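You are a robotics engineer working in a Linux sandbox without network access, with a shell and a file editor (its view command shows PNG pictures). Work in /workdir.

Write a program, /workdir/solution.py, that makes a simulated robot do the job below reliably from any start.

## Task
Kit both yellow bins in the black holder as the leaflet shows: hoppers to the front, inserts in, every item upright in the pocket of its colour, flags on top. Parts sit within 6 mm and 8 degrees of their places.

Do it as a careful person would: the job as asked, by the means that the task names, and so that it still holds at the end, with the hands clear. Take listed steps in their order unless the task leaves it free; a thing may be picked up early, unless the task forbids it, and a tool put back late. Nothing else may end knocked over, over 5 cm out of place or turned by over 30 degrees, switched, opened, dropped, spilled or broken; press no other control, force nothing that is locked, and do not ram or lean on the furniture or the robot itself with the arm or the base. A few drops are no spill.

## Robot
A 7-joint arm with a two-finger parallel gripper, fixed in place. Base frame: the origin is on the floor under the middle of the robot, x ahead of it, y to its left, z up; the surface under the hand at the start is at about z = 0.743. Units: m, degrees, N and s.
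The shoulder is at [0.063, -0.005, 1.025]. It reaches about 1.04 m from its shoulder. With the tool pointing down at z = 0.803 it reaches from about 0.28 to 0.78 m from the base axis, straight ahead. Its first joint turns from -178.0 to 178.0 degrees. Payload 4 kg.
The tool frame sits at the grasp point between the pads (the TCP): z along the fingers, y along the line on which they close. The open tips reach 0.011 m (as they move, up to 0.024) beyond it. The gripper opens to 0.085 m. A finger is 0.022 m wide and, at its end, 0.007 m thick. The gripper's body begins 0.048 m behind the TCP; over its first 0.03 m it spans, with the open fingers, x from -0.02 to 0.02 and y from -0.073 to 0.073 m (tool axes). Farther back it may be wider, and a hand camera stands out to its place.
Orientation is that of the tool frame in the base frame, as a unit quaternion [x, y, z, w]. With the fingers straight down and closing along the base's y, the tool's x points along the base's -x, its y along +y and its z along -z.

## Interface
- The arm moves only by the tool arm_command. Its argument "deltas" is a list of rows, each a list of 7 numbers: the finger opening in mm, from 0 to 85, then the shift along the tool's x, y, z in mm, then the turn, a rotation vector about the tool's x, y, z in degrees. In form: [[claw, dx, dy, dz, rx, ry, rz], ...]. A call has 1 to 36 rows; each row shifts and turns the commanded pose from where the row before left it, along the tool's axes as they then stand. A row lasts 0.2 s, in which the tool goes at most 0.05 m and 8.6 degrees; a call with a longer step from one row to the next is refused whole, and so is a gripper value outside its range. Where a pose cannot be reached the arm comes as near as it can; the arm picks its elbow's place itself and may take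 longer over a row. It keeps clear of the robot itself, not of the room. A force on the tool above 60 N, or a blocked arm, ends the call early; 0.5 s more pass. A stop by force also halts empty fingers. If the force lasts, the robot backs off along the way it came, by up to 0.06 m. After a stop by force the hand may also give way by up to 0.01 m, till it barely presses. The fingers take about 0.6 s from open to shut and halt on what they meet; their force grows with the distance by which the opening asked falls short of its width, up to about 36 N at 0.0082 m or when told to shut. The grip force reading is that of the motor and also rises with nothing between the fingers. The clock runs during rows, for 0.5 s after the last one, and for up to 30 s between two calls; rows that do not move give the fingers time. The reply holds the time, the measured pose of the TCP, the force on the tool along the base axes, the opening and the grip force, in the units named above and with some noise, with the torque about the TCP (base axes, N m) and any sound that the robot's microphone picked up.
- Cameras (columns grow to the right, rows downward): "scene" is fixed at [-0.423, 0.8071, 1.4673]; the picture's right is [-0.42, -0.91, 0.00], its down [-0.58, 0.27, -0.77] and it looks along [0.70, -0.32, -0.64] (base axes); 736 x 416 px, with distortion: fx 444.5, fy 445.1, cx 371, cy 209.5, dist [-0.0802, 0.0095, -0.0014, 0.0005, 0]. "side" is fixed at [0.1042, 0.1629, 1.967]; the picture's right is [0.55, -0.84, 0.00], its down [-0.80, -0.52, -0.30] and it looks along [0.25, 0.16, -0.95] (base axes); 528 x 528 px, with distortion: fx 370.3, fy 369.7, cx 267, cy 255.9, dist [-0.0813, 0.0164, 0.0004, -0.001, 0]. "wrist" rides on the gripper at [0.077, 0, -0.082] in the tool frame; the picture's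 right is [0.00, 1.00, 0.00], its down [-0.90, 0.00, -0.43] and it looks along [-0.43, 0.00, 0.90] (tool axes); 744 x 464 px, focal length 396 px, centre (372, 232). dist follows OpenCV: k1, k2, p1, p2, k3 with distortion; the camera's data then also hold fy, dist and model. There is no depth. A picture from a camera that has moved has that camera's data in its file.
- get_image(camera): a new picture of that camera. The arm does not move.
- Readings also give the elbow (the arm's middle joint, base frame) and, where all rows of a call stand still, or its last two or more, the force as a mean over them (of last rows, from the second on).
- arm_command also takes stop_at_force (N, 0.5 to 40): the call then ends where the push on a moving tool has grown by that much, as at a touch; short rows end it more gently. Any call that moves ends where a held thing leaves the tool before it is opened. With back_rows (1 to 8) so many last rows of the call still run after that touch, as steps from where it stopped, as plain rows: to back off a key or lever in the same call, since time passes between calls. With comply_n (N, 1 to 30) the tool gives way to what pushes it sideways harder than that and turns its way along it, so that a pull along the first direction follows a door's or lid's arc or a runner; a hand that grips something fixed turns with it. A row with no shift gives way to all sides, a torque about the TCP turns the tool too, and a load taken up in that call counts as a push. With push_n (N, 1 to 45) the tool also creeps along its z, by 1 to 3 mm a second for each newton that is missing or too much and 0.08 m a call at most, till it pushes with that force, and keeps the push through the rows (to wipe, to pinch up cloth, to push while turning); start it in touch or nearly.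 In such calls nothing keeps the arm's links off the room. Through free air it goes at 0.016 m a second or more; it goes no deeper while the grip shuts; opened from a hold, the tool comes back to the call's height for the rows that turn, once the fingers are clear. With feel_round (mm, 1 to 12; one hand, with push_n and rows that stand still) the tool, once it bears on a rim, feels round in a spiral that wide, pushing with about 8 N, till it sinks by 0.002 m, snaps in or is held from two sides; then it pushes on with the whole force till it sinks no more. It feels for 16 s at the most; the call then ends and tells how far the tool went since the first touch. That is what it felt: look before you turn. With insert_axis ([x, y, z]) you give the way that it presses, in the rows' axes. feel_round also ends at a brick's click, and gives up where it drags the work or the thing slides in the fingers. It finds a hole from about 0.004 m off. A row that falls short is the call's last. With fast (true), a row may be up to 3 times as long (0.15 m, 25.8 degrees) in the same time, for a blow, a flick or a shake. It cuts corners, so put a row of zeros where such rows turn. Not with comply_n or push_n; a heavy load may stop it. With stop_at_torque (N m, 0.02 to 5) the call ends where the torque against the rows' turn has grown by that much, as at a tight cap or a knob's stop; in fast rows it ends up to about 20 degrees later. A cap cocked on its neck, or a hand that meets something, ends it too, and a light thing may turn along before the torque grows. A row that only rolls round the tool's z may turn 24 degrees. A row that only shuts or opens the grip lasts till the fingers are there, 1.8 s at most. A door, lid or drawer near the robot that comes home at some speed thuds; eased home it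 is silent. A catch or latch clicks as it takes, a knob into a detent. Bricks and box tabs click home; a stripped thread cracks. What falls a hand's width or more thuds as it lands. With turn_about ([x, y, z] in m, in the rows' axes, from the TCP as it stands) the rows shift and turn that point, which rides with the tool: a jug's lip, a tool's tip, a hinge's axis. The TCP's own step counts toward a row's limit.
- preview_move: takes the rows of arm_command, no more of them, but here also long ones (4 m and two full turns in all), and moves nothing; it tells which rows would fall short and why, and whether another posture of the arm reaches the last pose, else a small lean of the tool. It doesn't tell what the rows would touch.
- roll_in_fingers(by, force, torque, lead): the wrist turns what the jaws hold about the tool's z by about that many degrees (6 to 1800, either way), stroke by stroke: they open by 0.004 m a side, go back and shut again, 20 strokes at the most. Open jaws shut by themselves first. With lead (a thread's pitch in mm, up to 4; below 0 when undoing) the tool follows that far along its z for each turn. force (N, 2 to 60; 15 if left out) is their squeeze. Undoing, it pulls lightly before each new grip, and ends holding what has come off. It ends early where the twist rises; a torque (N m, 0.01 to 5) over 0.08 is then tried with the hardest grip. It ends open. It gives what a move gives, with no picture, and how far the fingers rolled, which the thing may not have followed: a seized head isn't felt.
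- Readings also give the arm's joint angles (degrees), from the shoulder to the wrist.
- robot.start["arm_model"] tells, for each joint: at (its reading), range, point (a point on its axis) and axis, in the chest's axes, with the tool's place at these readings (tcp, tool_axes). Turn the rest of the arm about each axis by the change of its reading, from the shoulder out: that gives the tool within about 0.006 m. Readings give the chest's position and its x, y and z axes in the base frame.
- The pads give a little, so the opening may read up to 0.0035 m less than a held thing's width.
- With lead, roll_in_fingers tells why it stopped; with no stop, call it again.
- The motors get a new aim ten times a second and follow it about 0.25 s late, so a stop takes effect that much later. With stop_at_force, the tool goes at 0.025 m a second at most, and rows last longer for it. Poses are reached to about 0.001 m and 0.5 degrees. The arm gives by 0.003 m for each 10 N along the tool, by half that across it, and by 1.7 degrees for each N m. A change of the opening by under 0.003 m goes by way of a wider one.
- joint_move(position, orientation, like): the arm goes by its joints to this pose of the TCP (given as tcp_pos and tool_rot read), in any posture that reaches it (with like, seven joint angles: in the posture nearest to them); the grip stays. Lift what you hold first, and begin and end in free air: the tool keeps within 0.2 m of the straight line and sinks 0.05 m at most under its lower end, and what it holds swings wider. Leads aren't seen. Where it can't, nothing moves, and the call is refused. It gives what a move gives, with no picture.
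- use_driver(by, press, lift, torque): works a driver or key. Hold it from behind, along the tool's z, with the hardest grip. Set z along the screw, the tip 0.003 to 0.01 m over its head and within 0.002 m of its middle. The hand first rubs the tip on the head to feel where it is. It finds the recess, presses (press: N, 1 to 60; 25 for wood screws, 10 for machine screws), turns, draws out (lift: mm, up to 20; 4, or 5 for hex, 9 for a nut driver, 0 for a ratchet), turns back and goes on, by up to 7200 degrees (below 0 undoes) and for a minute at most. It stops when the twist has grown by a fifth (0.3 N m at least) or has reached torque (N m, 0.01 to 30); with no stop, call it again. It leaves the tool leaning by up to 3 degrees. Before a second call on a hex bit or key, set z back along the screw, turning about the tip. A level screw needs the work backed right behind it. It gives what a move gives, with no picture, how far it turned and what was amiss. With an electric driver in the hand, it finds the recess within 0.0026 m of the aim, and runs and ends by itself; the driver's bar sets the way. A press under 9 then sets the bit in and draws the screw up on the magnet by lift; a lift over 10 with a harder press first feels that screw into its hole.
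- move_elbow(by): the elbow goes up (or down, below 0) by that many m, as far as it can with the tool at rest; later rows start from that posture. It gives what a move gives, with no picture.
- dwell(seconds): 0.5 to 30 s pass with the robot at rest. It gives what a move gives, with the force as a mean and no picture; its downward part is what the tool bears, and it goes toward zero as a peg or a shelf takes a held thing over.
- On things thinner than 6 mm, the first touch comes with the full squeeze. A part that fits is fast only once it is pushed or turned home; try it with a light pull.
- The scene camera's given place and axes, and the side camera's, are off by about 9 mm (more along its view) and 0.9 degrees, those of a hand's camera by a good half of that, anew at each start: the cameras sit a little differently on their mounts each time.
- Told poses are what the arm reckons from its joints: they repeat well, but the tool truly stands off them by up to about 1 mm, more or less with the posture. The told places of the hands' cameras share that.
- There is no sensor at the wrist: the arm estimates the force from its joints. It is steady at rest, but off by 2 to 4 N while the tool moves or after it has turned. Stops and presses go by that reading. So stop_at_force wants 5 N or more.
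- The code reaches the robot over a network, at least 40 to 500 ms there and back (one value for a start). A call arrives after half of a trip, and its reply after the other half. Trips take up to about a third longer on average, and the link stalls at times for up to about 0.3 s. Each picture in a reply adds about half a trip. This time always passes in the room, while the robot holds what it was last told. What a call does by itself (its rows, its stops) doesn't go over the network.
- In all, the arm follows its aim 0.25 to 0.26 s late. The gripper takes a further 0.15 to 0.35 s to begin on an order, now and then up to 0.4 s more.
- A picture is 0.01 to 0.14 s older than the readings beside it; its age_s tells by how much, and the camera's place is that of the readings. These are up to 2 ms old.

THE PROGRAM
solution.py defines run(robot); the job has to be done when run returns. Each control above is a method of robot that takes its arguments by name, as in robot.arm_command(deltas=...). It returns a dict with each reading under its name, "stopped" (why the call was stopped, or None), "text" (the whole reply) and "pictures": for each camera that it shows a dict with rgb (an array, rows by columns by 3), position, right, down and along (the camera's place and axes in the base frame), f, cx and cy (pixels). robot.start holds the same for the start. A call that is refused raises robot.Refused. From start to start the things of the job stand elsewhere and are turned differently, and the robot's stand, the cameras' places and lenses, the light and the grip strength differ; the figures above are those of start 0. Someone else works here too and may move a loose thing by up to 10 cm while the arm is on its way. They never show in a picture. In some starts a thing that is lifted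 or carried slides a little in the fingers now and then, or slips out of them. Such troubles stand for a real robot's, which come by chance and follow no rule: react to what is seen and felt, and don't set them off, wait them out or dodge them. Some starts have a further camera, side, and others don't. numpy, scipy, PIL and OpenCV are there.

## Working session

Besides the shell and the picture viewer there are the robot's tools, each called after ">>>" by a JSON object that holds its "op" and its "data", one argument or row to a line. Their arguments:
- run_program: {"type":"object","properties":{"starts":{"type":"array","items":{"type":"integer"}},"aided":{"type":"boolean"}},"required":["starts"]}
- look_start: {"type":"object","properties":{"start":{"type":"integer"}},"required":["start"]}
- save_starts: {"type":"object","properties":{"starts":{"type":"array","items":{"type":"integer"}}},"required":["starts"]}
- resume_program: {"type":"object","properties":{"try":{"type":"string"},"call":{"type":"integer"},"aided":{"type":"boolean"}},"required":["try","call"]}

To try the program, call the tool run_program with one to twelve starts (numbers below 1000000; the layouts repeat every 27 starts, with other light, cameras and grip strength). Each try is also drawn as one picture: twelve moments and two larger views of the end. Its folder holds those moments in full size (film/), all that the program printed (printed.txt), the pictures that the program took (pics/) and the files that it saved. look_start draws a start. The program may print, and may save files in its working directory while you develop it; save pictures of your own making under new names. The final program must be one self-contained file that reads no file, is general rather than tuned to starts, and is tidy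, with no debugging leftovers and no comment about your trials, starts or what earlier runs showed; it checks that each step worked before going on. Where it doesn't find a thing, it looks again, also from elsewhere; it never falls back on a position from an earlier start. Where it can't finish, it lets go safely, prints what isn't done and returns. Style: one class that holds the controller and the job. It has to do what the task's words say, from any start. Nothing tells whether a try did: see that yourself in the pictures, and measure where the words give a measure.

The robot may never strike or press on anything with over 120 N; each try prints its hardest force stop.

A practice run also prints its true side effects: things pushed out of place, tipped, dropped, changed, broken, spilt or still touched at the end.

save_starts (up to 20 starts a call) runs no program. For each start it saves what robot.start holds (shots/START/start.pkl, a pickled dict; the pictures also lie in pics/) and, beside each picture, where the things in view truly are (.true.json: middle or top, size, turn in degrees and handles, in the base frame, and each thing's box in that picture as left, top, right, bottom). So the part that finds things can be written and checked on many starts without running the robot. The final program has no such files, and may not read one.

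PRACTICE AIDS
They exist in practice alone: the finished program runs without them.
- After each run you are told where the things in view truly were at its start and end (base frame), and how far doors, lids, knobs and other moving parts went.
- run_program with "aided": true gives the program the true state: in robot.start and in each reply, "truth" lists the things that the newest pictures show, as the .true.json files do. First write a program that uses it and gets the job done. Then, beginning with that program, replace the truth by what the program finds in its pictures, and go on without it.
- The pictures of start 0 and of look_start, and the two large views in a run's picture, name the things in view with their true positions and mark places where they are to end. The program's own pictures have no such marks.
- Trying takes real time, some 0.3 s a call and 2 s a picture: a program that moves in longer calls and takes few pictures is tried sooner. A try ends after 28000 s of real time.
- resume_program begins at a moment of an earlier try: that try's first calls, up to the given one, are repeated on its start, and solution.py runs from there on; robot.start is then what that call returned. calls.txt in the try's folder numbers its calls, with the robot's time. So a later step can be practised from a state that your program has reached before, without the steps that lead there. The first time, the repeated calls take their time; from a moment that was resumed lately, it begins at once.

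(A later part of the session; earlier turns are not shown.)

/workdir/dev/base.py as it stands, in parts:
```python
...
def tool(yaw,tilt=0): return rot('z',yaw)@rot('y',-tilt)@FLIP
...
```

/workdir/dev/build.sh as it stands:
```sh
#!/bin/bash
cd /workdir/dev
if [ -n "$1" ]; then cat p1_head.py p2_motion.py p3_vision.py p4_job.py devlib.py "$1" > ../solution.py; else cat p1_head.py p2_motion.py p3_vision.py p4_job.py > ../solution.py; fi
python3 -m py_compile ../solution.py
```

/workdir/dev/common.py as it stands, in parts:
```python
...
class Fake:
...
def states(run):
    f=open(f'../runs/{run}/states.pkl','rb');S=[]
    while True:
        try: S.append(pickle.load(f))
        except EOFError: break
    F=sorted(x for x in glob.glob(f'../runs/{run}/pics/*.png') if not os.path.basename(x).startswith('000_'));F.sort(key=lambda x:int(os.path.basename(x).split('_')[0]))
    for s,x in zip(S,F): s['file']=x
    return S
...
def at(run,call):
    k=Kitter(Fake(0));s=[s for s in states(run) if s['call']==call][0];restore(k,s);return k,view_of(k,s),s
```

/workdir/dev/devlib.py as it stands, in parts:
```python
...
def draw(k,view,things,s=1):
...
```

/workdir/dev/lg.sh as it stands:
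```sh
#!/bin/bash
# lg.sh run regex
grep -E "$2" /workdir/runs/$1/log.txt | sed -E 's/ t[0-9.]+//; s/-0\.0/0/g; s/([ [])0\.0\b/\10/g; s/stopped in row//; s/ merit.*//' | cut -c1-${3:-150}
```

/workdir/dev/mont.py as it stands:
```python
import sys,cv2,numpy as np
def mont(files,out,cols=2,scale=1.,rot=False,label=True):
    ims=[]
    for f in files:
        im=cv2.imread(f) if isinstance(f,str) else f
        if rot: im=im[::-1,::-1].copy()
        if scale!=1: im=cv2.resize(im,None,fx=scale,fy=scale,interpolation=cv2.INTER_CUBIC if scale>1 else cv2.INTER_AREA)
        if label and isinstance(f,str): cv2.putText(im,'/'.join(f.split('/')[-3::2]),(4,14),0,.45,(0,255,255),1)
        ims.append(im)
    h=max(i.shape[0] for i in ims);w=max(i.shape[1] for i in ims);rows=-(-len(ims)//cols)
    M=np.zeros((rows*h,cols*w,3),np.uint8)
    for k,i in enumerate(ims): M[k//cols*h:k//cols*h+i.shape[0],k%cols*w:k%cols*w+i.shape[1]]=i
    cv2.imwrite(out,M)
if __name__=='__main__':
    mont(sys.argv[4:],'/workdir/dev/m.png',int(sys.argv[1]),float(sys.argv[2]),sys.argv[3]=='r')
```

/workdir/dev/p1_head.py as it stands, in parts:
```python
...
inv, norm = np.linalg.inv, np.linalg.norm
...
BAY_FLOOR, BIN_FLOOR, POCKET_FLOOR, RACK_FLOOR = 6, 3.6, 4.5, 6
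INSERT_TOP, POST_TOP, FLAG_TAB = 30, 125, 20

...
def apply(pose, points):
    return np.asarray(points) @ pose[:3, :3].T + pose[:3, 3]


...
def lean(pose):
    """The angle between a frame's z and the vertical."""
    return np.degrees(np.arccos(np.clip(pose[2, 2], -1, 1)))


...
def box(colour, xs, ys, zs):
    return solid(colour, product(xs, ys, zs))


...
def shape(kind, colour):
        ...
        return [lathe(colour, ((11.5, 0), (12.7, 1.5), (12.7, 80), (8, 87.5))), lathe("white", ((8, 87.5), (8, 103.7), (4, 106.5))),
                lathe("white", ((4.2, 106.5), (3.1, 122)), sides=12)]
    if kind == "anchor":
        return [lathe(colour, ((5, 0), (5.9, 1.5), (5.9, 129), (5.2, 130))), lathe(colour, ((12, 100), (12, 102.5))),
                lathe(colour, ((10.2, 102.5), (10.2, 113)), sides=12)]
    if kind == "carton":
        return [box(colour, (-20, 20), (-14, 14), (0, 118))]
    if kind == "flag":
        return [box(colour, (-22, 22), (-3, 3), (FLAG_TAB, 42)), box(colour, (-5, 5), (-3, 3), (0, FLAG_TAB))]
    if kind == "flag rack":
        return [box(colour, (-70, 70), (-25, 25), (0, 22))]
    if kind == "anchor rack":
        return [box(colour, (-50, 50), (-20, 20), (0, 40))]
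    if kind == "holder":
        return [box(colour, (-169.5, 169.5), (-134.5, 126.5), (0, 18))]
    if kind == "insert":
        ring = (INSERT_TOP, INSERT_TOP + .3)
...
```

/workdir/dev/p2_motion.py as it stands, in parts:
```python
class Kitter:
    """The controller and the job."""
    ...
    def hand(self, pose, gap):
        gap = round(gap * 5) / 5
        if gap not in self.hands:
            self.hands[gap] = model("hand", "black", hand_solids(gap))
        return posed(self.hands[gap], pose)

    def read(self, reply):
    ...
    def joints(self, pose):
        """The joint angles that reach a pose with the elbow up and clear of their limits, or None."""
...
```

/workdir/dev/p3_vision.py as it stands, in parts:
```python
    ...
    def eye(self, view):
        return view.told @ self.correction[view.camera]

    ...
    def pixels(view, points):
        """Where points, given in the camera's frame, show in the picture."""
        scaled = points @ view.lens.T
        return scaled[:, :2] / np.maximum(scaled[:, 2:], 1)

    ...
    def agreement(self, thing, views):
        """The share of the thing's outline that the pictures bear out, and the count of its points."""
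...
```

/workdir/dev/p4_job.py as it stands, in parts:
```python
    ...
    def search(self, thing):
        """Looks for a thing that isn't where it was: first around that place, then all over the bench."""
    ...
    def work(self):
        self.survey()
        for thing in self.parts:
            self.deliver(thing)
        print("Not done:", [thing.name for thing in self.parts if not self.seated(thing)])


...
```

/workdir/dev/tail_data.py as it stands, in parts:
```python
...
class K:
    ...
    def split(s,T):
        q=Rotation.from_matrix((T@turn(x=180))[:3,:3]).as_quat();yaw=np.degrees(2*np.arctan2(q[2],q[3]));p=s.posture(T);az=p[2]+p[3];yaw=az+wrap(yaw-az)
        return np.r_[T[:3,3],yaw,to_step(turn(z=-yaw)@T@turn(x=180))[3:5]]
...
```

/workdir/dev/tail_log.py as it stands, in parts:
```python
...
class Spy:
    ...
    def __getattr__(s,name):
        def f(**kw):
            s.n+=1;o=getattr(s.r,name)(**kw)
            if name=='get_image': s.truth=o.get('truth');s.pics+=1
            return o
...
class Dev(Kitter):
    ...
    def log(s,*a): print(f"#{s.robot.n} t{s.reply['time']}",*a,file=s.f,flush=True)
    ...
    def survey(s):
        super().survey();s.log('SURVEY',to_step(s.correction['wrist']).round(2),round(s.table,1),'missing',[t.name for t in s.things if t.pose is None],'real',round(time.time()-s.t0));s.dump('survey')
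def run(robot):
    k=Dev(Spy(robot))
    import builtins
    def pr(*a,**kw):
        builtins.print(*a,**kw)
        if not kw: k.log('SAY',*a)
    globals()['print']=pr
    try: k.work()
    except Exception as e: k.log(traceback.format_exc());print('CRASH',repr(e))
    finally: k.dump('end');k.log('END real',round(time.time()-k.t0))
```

```bash
cd /workdir/dev; for s in 2 3; do awk '/PICK red flag/,0' ../runs/013_start$s/log.txt | grep -E "PICK|lower|fit (aim|put) (red|green) flag|fingers|SAY"| cut -c1-150 ; done; R=../runs/013_start0; python3 mont.py 2 1 r $R/v409.jpg $R/v411.jpg $R/v423.jpg $R/v437.jpg $R/v443.jpg
```

```text
#396 t820.7 PICK red flag tilt 0 at [-0.  0.] w 44 final True merit 10 9 real 599
#397 t823.2 fingers 62 62.4 0.0 
#403 t833.7 fingers 37 43.9 19.1 
#407 t841.5 fit aim red flag 0.9 moved [-0.1 3.1 1.0 2.8 0.1 0.0] err [1.5 1.6 1.5 0.1 2.5 0.0]
#408 t843.1 move lower True  [0.5 0.5 -0.5 0.0 0.0 0.1] F [1.5, 0.2, -0.5] 43.9
#409 t843.1 fit aim red flag 0.83 moved [0.0 0.9 0.2 1.2 0.0 0.1] err [1.5 2.4 1.3 0.2 1.3 3.0]
#410 t845.0 move lower True  [-0.5 0.2 -0.3 0.0 0.0 0.1] F [-1.3, -0.4, -0.1] 43.9
#411 t847.1 move lower False stopped in row 7: force [0.7 0.2 22.7 0.0 0.0 0.1] F [-0.3, -0.1, -0.2] 43.9
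#412 t848.3 move lower True  [-0.3 0.4 0.5 0.0 0.0 0.1] F [1.2, 0.4, 0.1] 43.9
#413 t850.0 move lower False stopped in row 5: force [0.4 0.5 19.8 0.0 0.4 -0.3] F [0.3, 0.0, -1.1] 43.9
#414 t851.3 move lower True  [-0.8 -0.8 0.5 -0.3 -0.3 -0.3] F [0.0, -0.1, 0.8] 43.9
#415 t853.0 move lower False stopped in row 5: force [0.3 0.4 18.1 -0.1 0.1 -0.0] F [0.3, 1.8, 0.0] 43.9
#416 t854.2 move lower True  [-0.9 -0.8 0.4 0.2 -0.6 0.1] F [-0.6, -1.8, -0.8] 43.9
#417 t856.1 move lower True  [-0.5 -0.7 0.4 -0.1 -0.3 0.1] F [-1.4, -1.9, 3.8] 43.9
#418 t858.5 fingers 51 51.2 0.1 
#421 t861.4 fit put red flag 0.23 moved [0.0 -2.7 0.0 -0.0 -0.0 -0.1] err [31.3 28.9 74.6 0.1 0.0 0.0]
#421 t861.4 SAY red flag: not seen in its place
#422 t862.9 PICK green flag tilt 30 at [-7.  0.] w 6 final True merit 6 5 real 629
#423 t864.8 fingers 24 24.0 0.2 
#429 t878.2 fingers 0 6.0 18.6 
#433 t886.7 fit aim green flag 0.89 moved [0.5 0.0 -1.1 0.0 -0.4 -0.0] err 
#434 t888.4 move lower True  [-0.3 0.1 -0.5 -0.1 -0.3 0.1] F [0.7, -1.2, 1.0] 6.0
#435 t888.4 fit aim green flag 0.84 moved [0.1 -0.0 -0.1 -0.0 -0.1 -0.0] err 
#436 t890.4 move lower True  [0.1 0.3 1.0 0.3 0.2 -0.3] F [-1.1, -1.5, 0.0] 6.0
#437 t893.1 move lower False  [1.1 -0.0 5.7 -0.1 0.2 0.1] F [-1.7, 1.5, 6.9] 6.0
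#438 t895.4 fingers 13 12.7 0.0 
#441 t898.3 fit put green flag 0.92 moved [0.1 0.0 0.0 -0.0 0.0 -0.2] err 
#441 t898.3 SAY Not done: ['yellow bin', 'teal bottle', 'pink carton']
#468 t1071.4 PICK red flag tilt 10 at [-0. -2.] w 44 final True merit 7 10 real 703
#469 t1074.2 fingers 62 62.3 0.0 
#475 t1085.0 fingers 37 43.9 24.7 
#479 t1092.7 fit aim red flag 0.9 moved [0.0 3.0 0.9 3.4 -0.0 -0.1] err [0.9 0.2 1.1 0.3 3.5 0.0]
#480 t1094.6 move lower True  [0.5 0.1 0.3 -0.1 0.2 0.1] F [1.4, 0.1, -0.1] 43.9
#481 t1094.6 fit aim red flag 0.91 moved [-0.0 -0.4 -0.2 -0.7 0.1 0.1] err [1.4 0.1 1.1 0.5 0.6 3.0]
#482 t1096.8 move lower True  [-0.8 -0.8 -0.2 0.4 -0.1 0.1] F [-0.2, -1.4, 0.3] 43.9
#483 t1099.1 move lower False stopped in row 7: force [2.6 2.9 21.5 -0.1 0.8 -0.0] F [-0.9, 1.3, -0.3] 43.9
#484 t1100.3 move lower True  [0.1 0.1 0.4 0.1 0.2 0.1] F [-0.9, -0.3, -1.1] 43.9
#485 t1102.1 move lower False stopped in row 5: force [0.4 0.6 21.0 0.1 0.3 -0.0] F [2.4, 0.9, 0.4] 43.9
#486 t1103.4 move lower True  [-0.6 -1.0 0.2 -0.1 -0.2 -0.0] F [-1.3, 0.6, 0.2] 43.9
#487 t1105.6 move lower True  [-2.0 -1.2 1.2 -0.1 -0.7 -0.0] F [-3.2, -5.3, 4.1] 43.9
#488 t1107.6 fingers 51 50.8 0.1 
#491 t1110.5 fit put red flag 0.1 moved [0.0 -1.7 -0.0 -0.0 -0.0 1.9] err [19.7 19.6 89.1 2.3 0.0 79.0]
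#491 t1110.5 SAY red flag: not seen in its place
#492 t1112.2 PICK green flag tilt 30 at [-7.  0.] w 6 final True merit 6 3 real 729
#493 t1114.2 fingers 24 23.9 0.0 
#499 t1126.2 fingers 0 6.0 23.4 
#504 t1140.7 fit aim green flag 0.81 moved [0.9 -0.0 -1.0 -0.0 -0.5 0.0] err 
#505 t1142.5 move lower True  [0.3 0.0 0.3 0.1 0.4 -0.3] F [0.3, -0.9, 0.2] 6.0
#506 t1142.5 fit aim green flag 0.84 moved [0.1 -0.0 -0.2 -0.0 -0.1 0.0] err 
#507 t1144.7 move lower True  [-0.4 0.1 -0.6 -0.1 -0.4 0.3] F [-0.6, 1.3, 0.7] 6.0
#508 t1147.3 move lower True  [-0.2 0.7 4.9 0.2 0.3 0.1] F [0.4, -0.8, 8.6] 6.0
#509 t1149.5 fingers 13 12.9 0.1 
#512 t1152.4 fit put green flag 0.87 moved [-0.8 -0.2 0.0 -0.0 -0.0 -0.2] err 
#512 t1152.4 SAY Not done: []
```

View /workdir/dev/m.png

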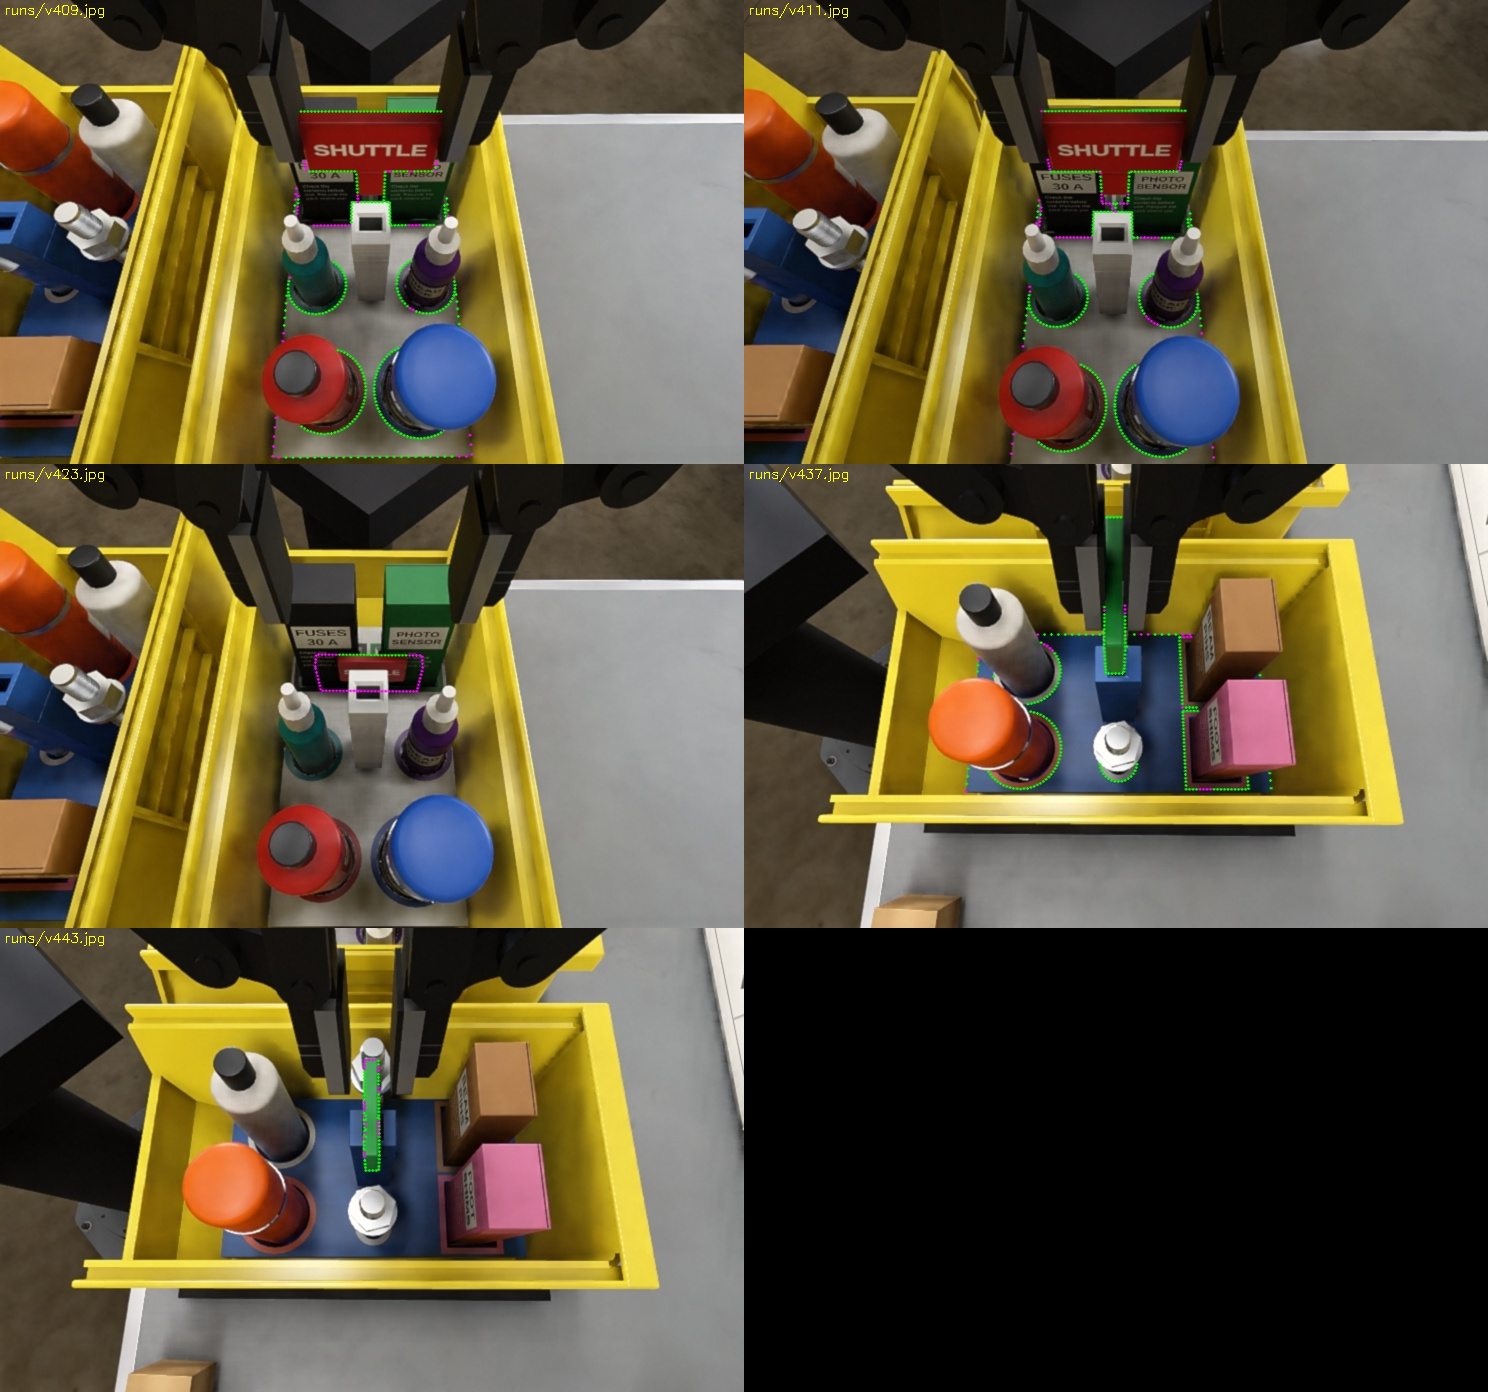

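```bash
cd /workdir/dev; cat > t7.py <<'E'
from common import *
ims=[]
for run,call,box_ in (('013_start0',411,(270,240,470,400)),('013_start3',481,(270,240,470,400)),('013_start3',491,(270,180,470,340)),('013_start0',403,(270,180,470,340)),('013_start3',506,(270,220,470,380)),('013_start3',512,(270,180,470,340))):
    k,v,s=at(run,call)
    im=cv2.imread(s['file']);x0,y0,x1,y1=box_
    ims.append(cv2.resize(np.clip(im[y0:y1,x0:x1][::-1,::-1]*1.5,0,255).astype(np.uint8),None,fx=2.5,fy=2.5,interpolation=cv2.INTER_CUBIC))
    print([t for t in s['truth'] if 'flag' in t['name']])
mont(ims,'m.png',3)
E
python3 t7.py
```

```text
[{'name': 'kit flag', 'centre': [0.35, 0.405, 0.925], 'size': [0.044, 0.006, 0.042], 'yaw': -45.0, 'tilt': 2, 'foot_top_z': [0.904, 0.947]}]
[{'name': 'kit flag', 'centre': [0.355, 0.404, 0.925], 'size': [0.044, 0.006, 0.042], 'yaw': -45.0, 'tilt': 3, 'foot_top_z': [0.904, 0.946]}]
[{'name': 'kit flag', 'centre': [0.335, 0.384, 0.787], 'size': [0.044, 0.006, 0.042], 'yaw': -45.0, 'tilt': 79, 'foot_top_z': [0.78, 0.794]}]
[{'name': 'kit flag', 'centre': [0.349, 0.646, 0.767], 'size': [0.044, 0.006, 0.042], 'yaw': -45.0, 'tilt': 0, 'foot_top_z': [0.746, 0.788]}]
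[{'name': 'kit flag', 'centre': [0.335, 0.384, 0.787], 'size': [0.044, 0.006, 0.042], 'yaw': -45.0, 'tilt': 79, 'foot_top_z': [0.78, 0.794]}]
[{'name': 'kit flag', 'centre': [0.335, 0.384, 0.787], 'size': [0.044, 0.006, 0.042], 'yaw': -45.0, 'tilt': 79, 'foot_top_z': [0.78, 0.794]}]
```

View /workdir/dev/m.png

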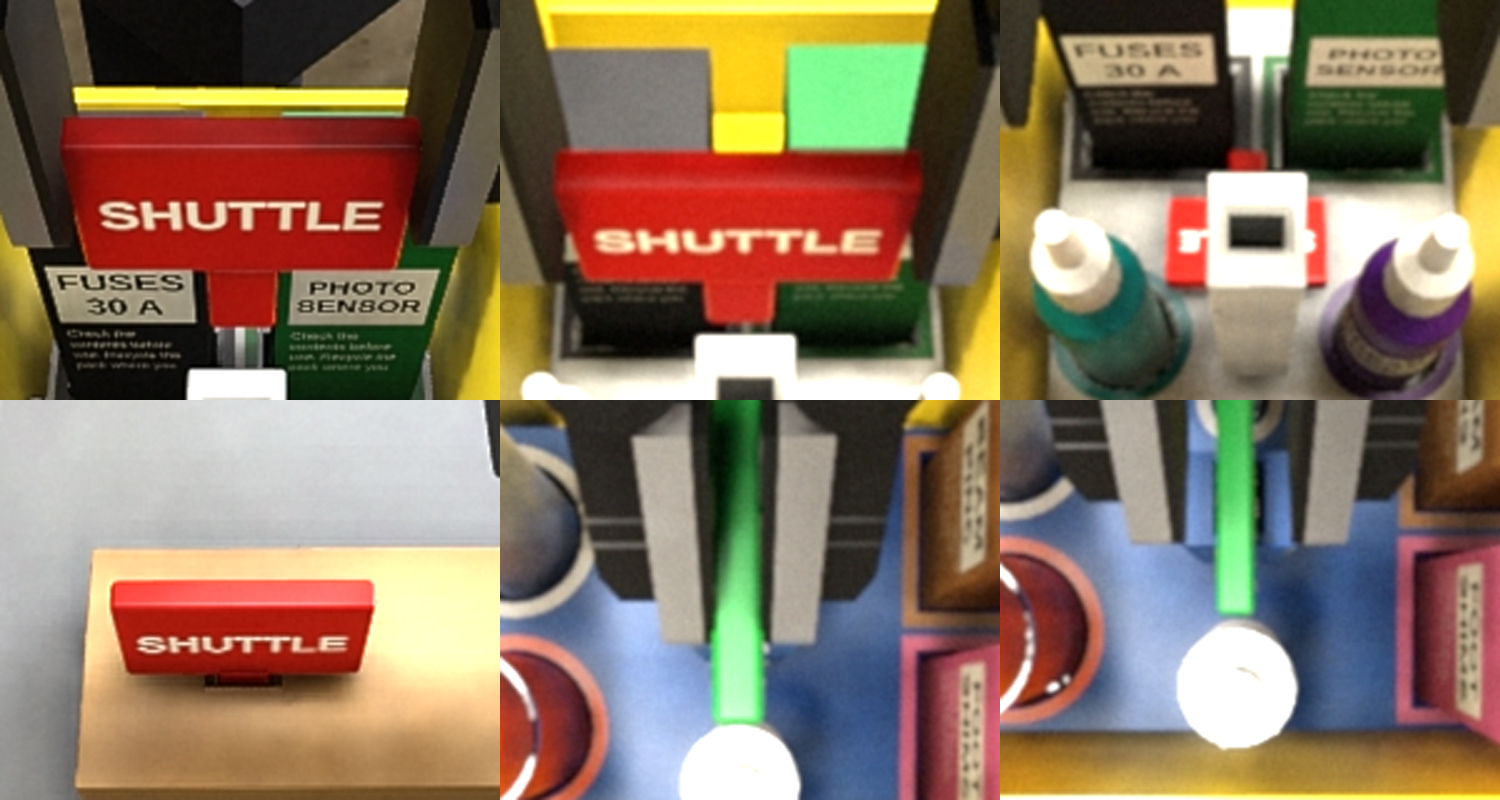

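```bash
cd /workdir/dev; cat > t7.py <<'E'
from common import *
ims=[]
for run,call in (('013_start0',409),('013_start3',479),('013_start2',407)):
    k,v,s=at(run,call)
    im=cv2.imread(s['file']);x0,y0,x1,y1=290,235,450,370;S=4
    big=cv2.resize(np.clip(im*1.5,0,255).astype(np.uint8),None,fx=S,fy=S,interpolation=cv2.INTER_CUBIC)
    pose=v.hand.pose@inv(k.grip)
    for p in [(x,y,z) for x in(-22,22) for y in(-3,3) for z in(20,42)]+[(x,y,z) for x in(-5,5) for y in(-3,3) for z in(0,4)]:
        q=k.pixels(v,apply(inv(k.eye(v))@pose,[p]))[0];cv2.circle(big,tuple(((q+.5)*S).astype(int).tolist()),2,(0,255,0) if p[2]!=4 else (255,255,0),-1)
    ims.append(big[y0*S:y1*S,x0*S:x1*S][::-1,::-1])
mont(ims,'m.png',3,.8)
E
python3 t7.py; cat t2.py
```

```text
exec(open('common.py').read())
import json,glob
for n in map(int,sys.argv[1:]) if sys.argv[1:] else range(27):
    tr=json.load(open(glob.glob(f'../shots/{n}/pics/*scene*.true.json')[0]))
    tr=tr if isinstance(tr,list) else tr.get('things',tr)
    k=Kitter(Fake(n));set_truth(k,tr)
    m=(k.inserts[0].pose+k.inserts[1].pose)[:3,3]/2;hd=45 if tr[0]['yaw']>20 else 0
    k.holder.pose=shift(m[0],m[1],740)@turn(z=hd-90)@shift(y=-70);k.leaflet.pose=k.holder.pose@shift(y=260)
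    out=[];t0=time.time()
    for t in k.parts:
        g=t.parent.pose@t.seat
        if t.pose is not None:
            p=k.plan(t,[g],(0,10,-10,20,-20,30,-30,45,60))
            if p: out.append('%d'%round(180-lean(p.grip))+('(%d,%d)'%tuple(p.grip[:2,3]) if t.kind=='bin' else ''))
            else:
                G=[g@turn(z=180)] if t.kind=='bin' else [k.holder.pose@shift(-300,70)@turn(z=a) for a in range(0,360,45)]
                p=k.plan(t,G,(0,10,20,30,45,60,70));out.append(t.name+(':stage%d(%d,%d)'%(180-lean(p.grip),*p.grip[:2,3]) if p else ':NONE'))
        t.pose=g
    print(n,*out,round(time.time()-t0))
```

View /workdir/dev/m.png

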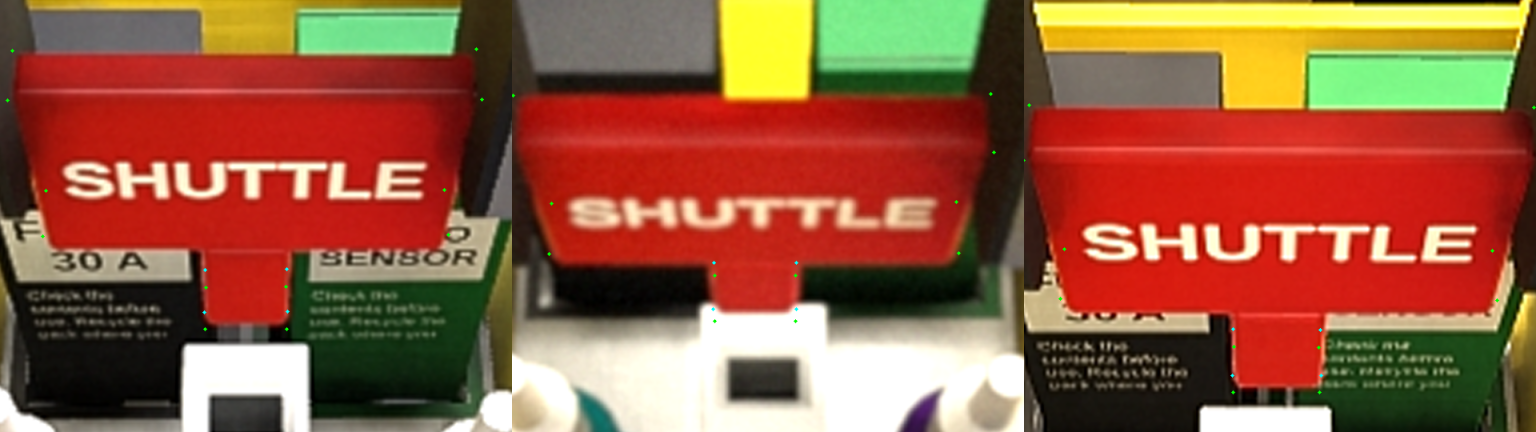

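```bash
cd /workdir/dev; for s in 0 1 2 3 11; do echo == $s; grep -E -B7 -A3 "SLIP" ../runs/013_start$s/log.txt | grep -E "PICK|SLIP|fingers|SOUND|move pick|--" | sed -E 's/-0\.0/0/g; s/ merit.*//' | cut -c1-170; done; cat ../runs/013_start0/printed.txt | head -20
```

```text
== 0
#115 t293.0 PICK teal bottle tilt 0 at [-0. -0.] w 16 final True
#116 t296.4 fingers 34 34.0 0.1 
#119 t303.7 move pick True  [0.7 0.0 0.1 0.1 0.1 0.3] F [-1.0, -0.5, -0.1] 34.0
#121 t307.1 move pick True  [-0.5 -0.4 -0.2 -0.4 -0.3 -0.3] F [-1.6, 0.4, 0.4] 34.0
#122 t309.4 fingers 9 16.0 21.2 
#124 t311.5 SLIP teal bottle stopped in row 6: the held thing left the tool; the commanded pose is now the measured one tool [157. 454. 904.] []
#124 t311.5 SAY teal bottle: slipped out of the fingers
#126 t315.4 fingers 85.0 85.2 0.0 
--
#326 t740.1 move pick True  [-0.2 0.1 0.3 -0.1 -0.1 0.2] F [-1.3, -0.2, -1.3] 45.6
#328 t743.6 move pick True  [0.2 -0.5 -0.6 0.0 0.0 -0.2] F [0.3, -2.0, -0.6] 45.6
#329 t745.4 fingers 21 28.0 25.1 
#330 t747.4 move pick True  [-0.4 0.6 0.2 0.0 0.0 -0.1] F [0.1, -1.5, -3.4] 28.0
#331 t749.1 move pick True  [0.1 -0.5 0.4 -0.1 -0.1 -0.1] F [0.0, -1.9, -0.2] 28.0
#333 t752.7 SLIP brown carton the held thing left the tool; the commanded pose is now the measured one tool [ 698.  -17. 1020.] []
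#333 t752.7 SAY brown carton: slipped out of the fingers
#335 t756.3 fingers 85.0 85.2 0.0 
--
#345 t778.6 move pick True  [-0.5 0.2 -0.3 0.1 -0.1 -0.2] F [-0.3, -1.1, 0.3] 46.4
#347 t782.0 move pick True  [-0.1 0.1 0.6 0.1 -0.1 0.4] F [0.5, 0.7, -1.4] 46.4
#348 t783.8 fingers 21 28.0 24.7 
#349 t785.8 move pick True  [-0.2 -0.2 -0.4 0 0 0] F [-0.2, 0.8, -3.8] 28.0
#350 t787.5 move pick True  [0.5 0.1 0.8 -0.1 -0.1 0] F [0.4, -1.3, -3.3] 28.0
#352 t793.3 SLIP brown carton the held thing left the tool; the commanded pose is now the measured one tool [ 612.  227. 1020.] []
#352 t793.3 SAY brown carton: slipped out of the fingers
#354 t796.9 fingers 85.0 85.2 0.0 
== 1
#42 t125.3 fingers 29 28.5 0.1 
#45 t131.8 move pick True  [0.1 0 0.5 0.1 0 0.1] F [1.1, 0.5, -0.1] 28.5
#47 t135.3 move pick True  [0.2 -0.3 -0.1 0.1 0 -0.4] F [1.2, 0.2, 0.3] 28.5
#48 t137.3 fingers 1 11.8 27.1 
#49 t139.2 move pick True  [-1.2 0.0 -0.8 0.3 0.0 0.1] F [0.4, -1.4, -2.7] 11.8
#51 t141.2 SLIP yellow bin stopped in row 6: the held thing left the tool; the commanded pose is now the measured one tool [ 462. -572. 1026.] [('kit bin', [0.472, -0.564
#51 t141.2 SAY yellow bin: slipped out of the fingers
#53 t144.9 fingers 85.0 85.1 0.1 
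== 2
#31 t89.8 PICK yellow bin tilt 0 at [ 66. -12.] w 11 final True
#32 t101.2 fingers 29 28.8 0.0 
#36 t109.6 move pick True  [0 -0.3 -0.7 0.1 -0.2 -0.3] F [6.0, -2.7, -0.5] 28.8
#38 t113.0 move pick True  [0.1 0 0.4 -0.1 -0.1 0.1] F [-0.4, -0.4, 0.0] 28.8
#39 t114.7 fingers 1 11.2 19.8 
#41 t117.0 SLIP yellow bin stopped in row 6: the held thing left the tool; the commanded pose is now the measured one tool [130. 556. 910.] []
#41 t117.0 SAY yellow bin: slipped out of the fingers
#43 t120.6 fingers 85.0 85.2 0.0 
== 3
== 11
teal bottle: slipped out of the fingers
brown carton: slipped out of the fingers
brown carton: slipped out of the fingers
red flag: not seen in its place
Not done: []
```

```bash
cd /workdir/dev; cat > t8.py <<'E'
from common import *
run=sys.argv[1];name=sys.argv[2];a,b=int(sys.argv[3]),int(sys.argv[4])
last=None
for s in states(run):
    if a<=s['call']<=b:
        r=[(t['centre'],t['yaw'],t['tilt']) for t in s['truth'] or [] if name in t['name']]
        if r!=last: print(s['call'],s['tool'][:3,3].round(),round(s['opening'],1),r,os.path.basename(s['file']))
        last=r
E
python3 t8.py 013_start0 'safety' 320 380; python3 t8.py 013_start0 'oil' 115 145;  python3 t8.py 013_start1 'bin' 40 60; python3 t8.py 013_start2 'bin' 30 60; grep -E "PICK|SAY" ../runs/013_start1/log.txt | cut -c1-120; sed -n 328,336p ../runs/013_start0/calls.txt
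```

```text
322 [ 447.  217. 1023.] 45.6 [([0.7, -0.122, 0.799], -104.0, 0)] 364_wrist.png
333 [ 698.  -17. 1020.] 20.4 [([0.701, -0.072, 0.799], -116.0, 0)] 376_wrist.png
352 [ 612.  227. 1020.] 20.4 [([0.65, 0.159, 0.799], -168.0, 0)] 396_wrist.png
371 [ 500.  350. 1017.] 28.0 [([0.499, 0.35, 0.963], 135.0, 1)] 416_wrist.png
373 [500. 351. 917.] 28.0 [([0.5, 0.351, 0.864], 135.0, 0)] 418_wrist.png
379 [ 500.  349. 1018.] 35.2 [([0.501, 0.35, 0.813], 136.0, 0)] 424_wrist.png
115 [ 326.  432. 1019.] 22.8 [([0.157, 0.454, 0.801], -65.0, 0)] 141_wrist.png
124 [157. 454. 904.] 9.2 [([0.152, 0.455, 0.801], -62.0, 0)] 151_wrist.png
143 [ 379.  380. 1019.] 15.6 [([0.379, 0.381, 0.965], 0.0, 0)] 172_wrist.png
145 [379. 380. 918.] 15.6 [([0.378, 0.381, 0.864], 0.0, 0)] 174_wrist.png
41 [ 474.  -81. 1025.] 17.5 [([0.475, -0.014, 0.809], 90.0, 0), ([0.489, -0.671, 0.803], 98.0, 0)] 054_wrist.png
51 [ 462. -572. 1026.] 0.0 [([0.475, -0.014, 0.809], 90.0, 0), ([0.472, -0.564, 0.824], 91.0, 22)] 066_wrist.png
31 [ 741. -139. 1134.] 85.2 [([0.097, 0.611, 0.803], 122.0, 0), ([0.878, -0.171, 0.803], 151.0, 0)] 040_wrist.png
41 [130. 556. 910.] 0.0 [([0.093, 0.618, 0.803], 121.0, 0), ([0.878, -0.171, 0.803], 151.0, 0)] 054_wrist.png
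60 [ 463.  208. 1024.] 11.2 [([0.418, 0.255, 0.968], 135.0, 1), ([0.878, -0.171, 0.803], 151.0, 0)] 078_wrist.png
#22 t59.5 PICK yellow bin tilt 0 at [ 66. -12.] w 11 final True merit 2 3 real 69
#41 t122.8 PICK yellow bin tilt 20 at [-66. -12.] w 11 final True merit -1 -2 real 100
#51 t141.2 SAY yellow bin: slipped out of the fingers
#100 t261.1 SAY yellow bin: not to be seen
#150 t380.1 SAY yellow bin: not to be seen
#200 t502.0 SAY yellow bin: not to be seen
#201 t506.1 PICK white insert tilt 0 at [-0.  0.] w 18 final True merit 9 10 real 320
#220 t549.4 SAY CRASH ValueError('matmul: Input operand 0 does not have enough dimensions (has 0, gufunc core with signa
328 743.6 s arm_command
329 745.4 s arm_command
330 747.4 s arm_command
331 749.1 s arm_command
332 752.7 s joint_move
333 753.0 s get_image
334 754.3 s arm_command
335 756.3 s arm_command
336 763.0 s joint_move
```

```bash
cd /workdir/dev; ./lg.sh 013_start11 "PICK|SAY|SURVEY|fit pick|find yellow|Error" 160; cat ../runs/01[23]_start*/log.txt | grep "fit aim" | grep -v "0.0 -0.0 0.0\] err\|holder" | python3 -c "
import sys,re
for l in sys.stdin:
    m=re.search(r'aim (\w+ \w+) ([\d.]+) moved \[(.*?)\] err ?(.*)',l)
    v=[float(x) for x in m[3].split()]
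    if max(map(abs,v))>2.5 or float(m[2])<.5: print(l.split()[0],m[1],m[2],m[3],'|',m[4])
" | cut -c1-130
```

```text
#21 find yellow bin 0.68 [0.6 -1.1 0.5 -0.5 0 0]
#21 find yellow bin 0.57 [0.1 -1.6 0.5 -0.1 0 0]
#41 SURVEY [ 2.21 -0.67 -1.37 -0.17 -0.15 -0.13] 740.2 missing ['white cartridge'] real 105
#41 PICK yellow bin tilt 0 at [ 66. -12.] w 11 final True
#44 fit pick yellow bin 0.84 moved [-0.1 -0.1 0 0 0 0] err [0.4 -1.1 0.4 -0.5 0 0]
#46 fit pick yellow bin 0.81 moved [-0.2 -0.2 0 0 0 0] err [0.1 -1.1 0.4 -0.5 0 0]
#60 PICK yellow bin tilt 45 at [-66. -46.] w 11 final False
#63 fit pick yellow bin 0.76 moved [-0.6 -0.2 0 0 0 0] err [-0.4 -0.9 0.4 0 0 0]
#65 fit pick yellow bin 0.02 moved [-2.9 -1.2 0 0 0 1.2] err [-42.7 -50.2 0.4 0.1 0 0]
#65 SAY yellow bin: not where it was
#73 find yellow bin 0.67 [-0.2 -1.5 0.4 0.2 0 0]
#73 PICK yellow bin tilt 45 at [-66. -80.] w 11 final False
#76 fit pick yellow bin 0.75 moved [0 0.2 0 0 0 0] err [0 -1.4 0.4 0.2 0 0]
#78 fit pick yellow bin 0.72 moved [0 0.4 0 0 0 0.1] err [0.3 -1.2 0.4 0.2 0 0]
#93 SAY yellow bin: the arm has no free way there
RuntimeError: the arm has no free way there
#93 SAY CRASH RuntimeError('the arm has no free way there')
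#98 blue insert 0.99 0.1 -0.0 -3.8 -0.0 0.0 -0.0 | [-0.4 -0.1 0.4 0.2 0.2 0.0]
#155 red cartridge 0.17 -1.6 0.0 -1.7 0.0 0.4 0.0 | [-19.8 19.8 31.2 0.0 0.6 25.0]
#157 red cartridge 0.16 1.9 -0.1 0.5 -0.0 -0.8 0.0 | [-20.9 20.9 29.7 0.0 0.4 27.0]
#157 white insert 0.97 2.8 0.8 0.0 0.0 -0.0 -1.0 | [-0.3 -0.4 0.8 -0.3 0.0 0.0]
#169 red cartridge 0.12 0.3 0.1 -0.8 0.0 -0.4 0.0 | [-32.1 32.5 15.5 0.0 0.3 46.0]
#171 red cartridge 0.06 -2.2 -0.1 -0.2 -0.0 1.0 0.0 | [-44.2 45.8 -19.8 0.0 0.7 85.0]
#191 blue can 0.73 -5.5 -0.0 1.0 -0.0 2.6 -0.0 | [-0.6 -0.4 2.2 0.0 2.7 7.0]
#203 blue can 0.54 -5.5 -0.6 1.5 -0.3 2.4 -0.0 | [0.5 -0.6 1.7 0.0 1.7 7.0]
#205 blue can 0.58 -6.1 -0.0 0.9 -0.0 2.8 0.0 | [0.2 -0.2 2.6 0.0 2.9 10.0]
#72 yellow bin 0.4 -0.2 -0.2 0.2 0.2 0.2 -0.1 | [-0.4 0.8 0.3 0.0 1.4 1.0]
#74 yellow bin 0.39 0.2 -0.1 -0.1 0.1 -0.0 0.0 | [0.0 1.1 0.6 0.1 0.2 0.0]
#69 yellow bin 0.0 0.0 0.0 0.0 -0.0 0.0 -0.0 | [0.1 0.1 0.8 -0.1 0.0 0.0]
#409 red flag 0.87 0.0 2.6 0.3 2.5 -0.0 -0.1 | [0.4 1.5 1.0 -0.2 2.5 0.0]
#212 yellow bin 0.0 0.0 0.0 0.0 -0.0 0.0 -0.0 | [-0.2 -0.5 0.6 0.2 0.0 0.0]
#79 yellow bin 0.0 0.0 0.0 0.0 0.0 0.0 -0.0 | [0.2 0.1 0.2 0.3 0.0 0.0]
#99 yellow bin 0.0 -0.0 -0.0 0.0 0.0 0.0 0.0 | [0.8 -0.5 0.2 -0.4 0.0 0.0]
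#137 teal bottle 0.95 0.8 0.1 -3.3 0.1 0.4 -0.0 | [0.5 -0.9 1.4 0.0 0.2 0.0]
#293 orange can 0.82 -0.8 -0.1 -3.2 0.0 0.1 0.0 | 
#407 red flag 0.9 -0.1 3.1 1.0 2.8 0.1 0.0 | [1.5 1.6 1.5 0.1 2.5 0.0]
#479 red flag 0.9 0.0 3.0 0.9 3.4 -0.0 -0.1 | [0.9 0.2 1.1 0.3 3.5 0.0]
```

```bash
cd /workdir/dev; cat > t9.py <<'E'
from common import *
for n in range(27):
    s=Fake(n).start;k=Kitter(Fake(n));j=k.joints(k.tool)
    print(n,np.round(s['joint angles']).astype(int),k.tool[:3,3].round(),None if j is None else j.round().astype(int),k.shoulder.round())
print(s['arm_model']['range'])
E
python3 t9.py
```

```text
0 [ 32  10 -11  92   2  78 137] [ 341.  248. 1066.] [ 41   9   0  93   0  78 138] [  60.   -0. 1025.]
1 [ -26   16   16   96   -5   68 -137] [ 383. -254. 1002.] [ -38   16    0   95    0   68 -142] [  60.    0. 1025.]
2 [122 -45  79  91  45  96 140] [ 458.  -39. 1057.] None [  60.   -0. 1025.]
3 [  3  17 -35  87  10  79 142] [ 416.  195. 1063.] [ 29  13   0  88   0  79 151] [  60.   -0. 1025.]
4 [ 80  18   3  80  -1  82 102] [ 149.  435. 1070.] [ 79  18   0  80   0  82 101] [  60.    0. 1025.]
5 [-25  37 -66  79  33  85 141] [ 521.   90. 1032.] None [  60.   -0. 1025.]
6 [ 70  18  -6  83   2  78 104] [ 176.  424. 1050.] [ 75  18   0  83   0  78 105] [  60.    0. 1025.]
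7 [ 70  18  -6  81   2  80 103] [ 174.  425. 1063.] [ 75  18   0  82   0  80 105] [  60.    0. 1025.]
8 [ 49  16  -2  87   1  78 129] [ 326.  324. 1055.] [ 51  15   0  87   0  78 129] [  60.    0. 1025.]
9 [ 35  26  -6  70   3  84 140] [ 447.  309. 1060.] [ 39  26   0  71   0  84 141] [  60.    0. 1025.]
10 [ 37  15  -8  90   2  75 135] [ 357.  282. 1042.] [ 43  15   0  90   0  75 137] [  60.    0. 1025.]
11 [-38  24 -63  89  21  80 153] [ 458.   38. 1052.] None [  60.    0. 1025.]
12 [ 59  16  -3  82   1  81 118] [ 266.  375. 1072.] [ 61  16   0  82   0  81 119] [  60.    0. 1025.]
13 [ 71  13   0  95   0  72 108] [ 184.  377. 1027.] [ 72  13   0  95   0  72 108] [  60.    0. 1025.]
14 [ -8  35 -46  82  25  74 140] [523. 156. 981.] None [  60.   -0. 1025.]
15 [ 17  14 -24  86   6  80 138] [ 387.  236. 1071.] [ 36  13   0  87   0  80 144] [  60.    0. 1025.]
16 [-10  22 -48  85  16  80 142] [ 449.  164. 1053.] [ 23  16   0  87   0  78 157] [  60.   -0. 1025.]
17 [  1  29 -38  79  18  78 141] [ 495.  197. 1022.] [ 24  24   0  80   0  76 156] [  60.    0. 1025.]
18 [96 24 -3 86  1 70 81] [ -3. 460. 997.] [98 23  0 86  0 71 82] [  60.    0. 1025.]
19 [ 27  27 -13  75   6  78 140] [ 463.  284. 1028.] [ 35  26   0  76   0  78 145] [  60.    0. 1025.]
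20 [-26  37 -54  82  30  76 150] [542.  40. 981.] None [  60.    0. 1025.]
21 [88 19  6 80 -2 81 98] [ 108.  446. 1064.] [84 19  0 80  0 81 96] [  60.    0. 1025.]
22 [ 67  18   0  86   0  76 113] [ 226.  400. 1038.] [ 67  18   0  87   0  76 113] [  60.    0. 1025.]
23 [-42  38 -91  84  38  95 135] [ 458.   48. 1085.] None [  60.    0. 1025.]
24 [-11  34 -48  79  25  78 142] [ 524.  143. 1004.] None [  60.    0. 1025.]
25 [ 46  21  -4  90   1  69 131] [354. 329. 997.] [ 48  20   0  90   0  69 132] [  60.   -0. 1025.]
26 [ 39  14  -5  84   1  81 135] [ 360.  286. 1075.] [ 44  14   0  85   0  81 136] [  60.   -0. 1025.]
[[-175.0, 175.0], [-126.0, 126.0], [-175.0, 175.0], [2.0, 145.0], [-175.0, 175.0], [-117.0, 117.0], [-175.0, 175.0]]
```

```bash
cd /workdir/dev; python3 - <<'E'
import re
p=open('p1_head.py').read()
p=p.replace('INSERT_TOP, POST_TOP, FLAG_TAB = 30, 125, 20','INSERT_TOP, POST_TOP, SOCKET_DEPTH = 30, 125, 16')
p=p.replace('[box(colour, (-22, 22), (-3, 3), (FLAG_TAB, 42)), box(colour, (-5, 5), (-3, 3), (0, FLAG_TAB))]','[box(colour, (-21.8, 21.8), (-3, 3), (18.2, 41.2)), box(colour, (-5, 5), (-3, 3), (1.2, 18.2))]')
open('p1_head.py','w').write(p)
p=open('p2_motion.py').read().replace('FLAG_TAB','SOCKET_DEPTH');open('p2_motion.py','w').write(p)
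p=open('tail_log.py').read()
p=p.replace("s.n+=1;o=getattr(s.r,name)(**kw)\n","try: o=getattr(s.r,name)(**kw)\n            except s.Refused as e: s.k.log('REFUSED',name,np.round(s.k.reply['joint angles']).tolist(),np.round(kw.get('like',[])).tolist(),str(e));raise\n            s.n+=1\n")
p=p.replace("k=Dev(Spy(robot))","k=Dev(Spy(robot));k.robot.k=k")
open('tail_log.py','w').write(p)
open('tail_survey.py','w').write(p.replace("try: k.work()","try: k.survey()"))
E
./build.sh tail_survey.py; grep -l "fit aim yellow bin 0.0 " ../runs/01[23]*/log.txt | xargs grep -H "fit aim yellow bin 0.0 " | cut -c1-60
```

```text
../runs/012_start0/log.txt:#79 t208.2 fit aim yellow bin 0.0
../runs/012_start9/log.txt:#91 t215.6 fit aim yellow bin 0.0
../runs/013_start0/log.txt:#69 t194.0 fit aim yellow bin 0.0
../runs/013_start1/log.txt:#212 t531.5 fit aim yellow bin 0.
../runs/013_start2/log.txt:#79 t196.4 fit aim yellow bin 0.0
../runs/013_start2/log.txt:#99 t239.4 fit aim yellow bin 0.0
../runs/013_start3/log.txt:#82 t204.3 fit aim yellow bin 0.0
```

>>> {"op": "run_program", "data": {
  "starts": [4],
  "aided": true
}}

```text
start 4: the program ran to its end; ended at 5 s after 14 calls; force stops 0; side effects: none; picture: runs/014_start4/film.png
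truly, at the start (base frame, m): pocket insert middle [0.167, 0.609, 0.802], turned 45.0 degrees; kit bin middle [-0.016, 0.736, 0.803], turned 127.0 degrees; chain spray can middle [0.149, 0.468, 0.804], turned 165.0 degrees; grease cartridge middle [0.615, 0.37, 0.806], turned -68.0 degrees; threadlocker bottle middle [0.494, 0.01, 0.801], turned -51.0 degrees; oil bottle middle [0.018, 0.495, 0.801], turned -36.0 degrees; sensor carton middle [0.504, 0.112, 0.799], turned -30.0 degrees; fuse carton middle [0.39, 0.497, 0.799], turned -39.0 degrees; kit flag middle [0.297, 0.688, 0.767], turned -45.0 degrees; pocket insert middle [0.634, 0.156, 0.802], turned 52.0 degrees; kit bin middle [0.755, -0.037, 0.803], turned 147.0 degrees; safety pin carton middle [0.616, 0.028, 0.799], turned -60.0 degrees; shim carton middle [0.088, 0.535, 0.799], turned -18.0 degrees; floor anchor middle [0.411, 0.104, 0.811], turned -55.0 degrees; floor anchor middle [0.447, 0.056, 0.811], turned -52.0 degrees; resin cartridge middle [0.112, 0.354, 0.806], turned -118.0 degrees
truly, at the end (base frame, m): pocket insert middle [0.167, 0.609, 0.802], turned 45.0 degrees; kit bin middle [-0.016, 0.736, 0.803], turned 127.0 degrees; chain spray can middle [0.149, 0.468, 0.804], turned 165.0 degrees; grease cartridge middle [0.615, 0.37, 0.806], turned -68.0 degrees; threadlocker bottle middle [0.494, 0.01, 0.801], turned -51.0 degrees; oil bottle middle [0.018, 0.495, 0.801], turned -36.0 degrees; sensor carton middle [0.504, 0.112, 0.799], turned -30.0 degrees; fuse carton middle [0.39, 0.497, 0.799], turned -39.0 degrees; kit flag middle [0.297, 0.688, 0.767], turned -45.0 degrees; pocket insert middle [0.634, 0.156, 0.802], turned 52.0 degrees; kit bin middle [0.755, -0.037, 0.803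], turned 147.0 degrees; safety pin carton middle [0.616, 0.028, 0.799], turned -60.0 degrees; shim carton middle [0.088, 0.535, 0.799], turned -18.0 degrees; floor anchor middle [0.411, 0.104, 0.811], turned -55.0 degrees; floor anchor middle [0.447, 0.056, 0.811], turned -52.0 degrees; resin cartridge middle [0.112, 0.354, 0.806], turned -118.0 degrees
CRASH RuntimeError('the arm has no free way there')
```

```bash
cd /workdir/dev; grep REFUSED ../runs/014_start4/log.txt | cut -c1-330 | head -4; cat > t7.py <<'E'
from common import *
ims=[]
for run,call in (('013_start0',69),('013_start2',79),('013_start3',82),('013_start0',71)):
    k,v,s=at(run,call);t=k.held;print(t.name, lean(k.grip),k.grip[:3,3].round());t.pose=v.hand.pose@inv(k.grip);print(k.agreement(t,[v]),k.agreement(t.parent,[v]))
    ims.append(draw(k,v,[t,t.parent]))
mont(ims,'m.png',2,.7,True)
E
python3 t7.py
```

```text
#0 t0.0 REFUSED joint_move [80.0, 18.0, 3.0, 80.0, -1.0, 82.0, 102.0] [100.0, 7.0, 0.0, 88.0, 5.0, 61.0, -11.0] it found no way there; nothing moved
#0 t0.0 REFUSED joint_move [80.0, 18.0, 3.0, 80.0, -1.0, 82.0, 102.0] [90.0, 13.0, 2.0, 84.0, 2.0, 71.0, 46.0] it found no way there; nothing moved
#0 t0.0 REFUSED joint_move [80.0, 18.0, 3.0, 80.0, -1.0, 82.0, 102.0] [90.0, 10.0, 1.0, 82.0, 1.0, 75.0, 46.0] it found no way there; nothing moved
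#0 t0.0 REFUSED joint_move [80.0, 18.0, 3.0, 80.0, -1.0, 82.0, 102.0] [90.0, 8.0, 1.0, 80.0, 1.0, 79.0, 46.0] it found no way there; nothing moved
white insert 179.72727065651543 [ -0.  -0. 116.]
(np.float64(0.8960302457466919), 524) (0.0, 0)
white insert 179.98181959541085 [ -0.   1. 117.]
(np.float64(0.9893390191897654), 464) (0.0, 0)
white insert 179.78828512386696 [ -0.   0. 116.]
(np.float64(0.9759036144578314), 493) (0.0, 0)
white insert 179.55205652894375 [  0.   1. 116.]
(np.float64(0.9906716417910447), 531) (np.float64(0.8536585365853658), 36)
```

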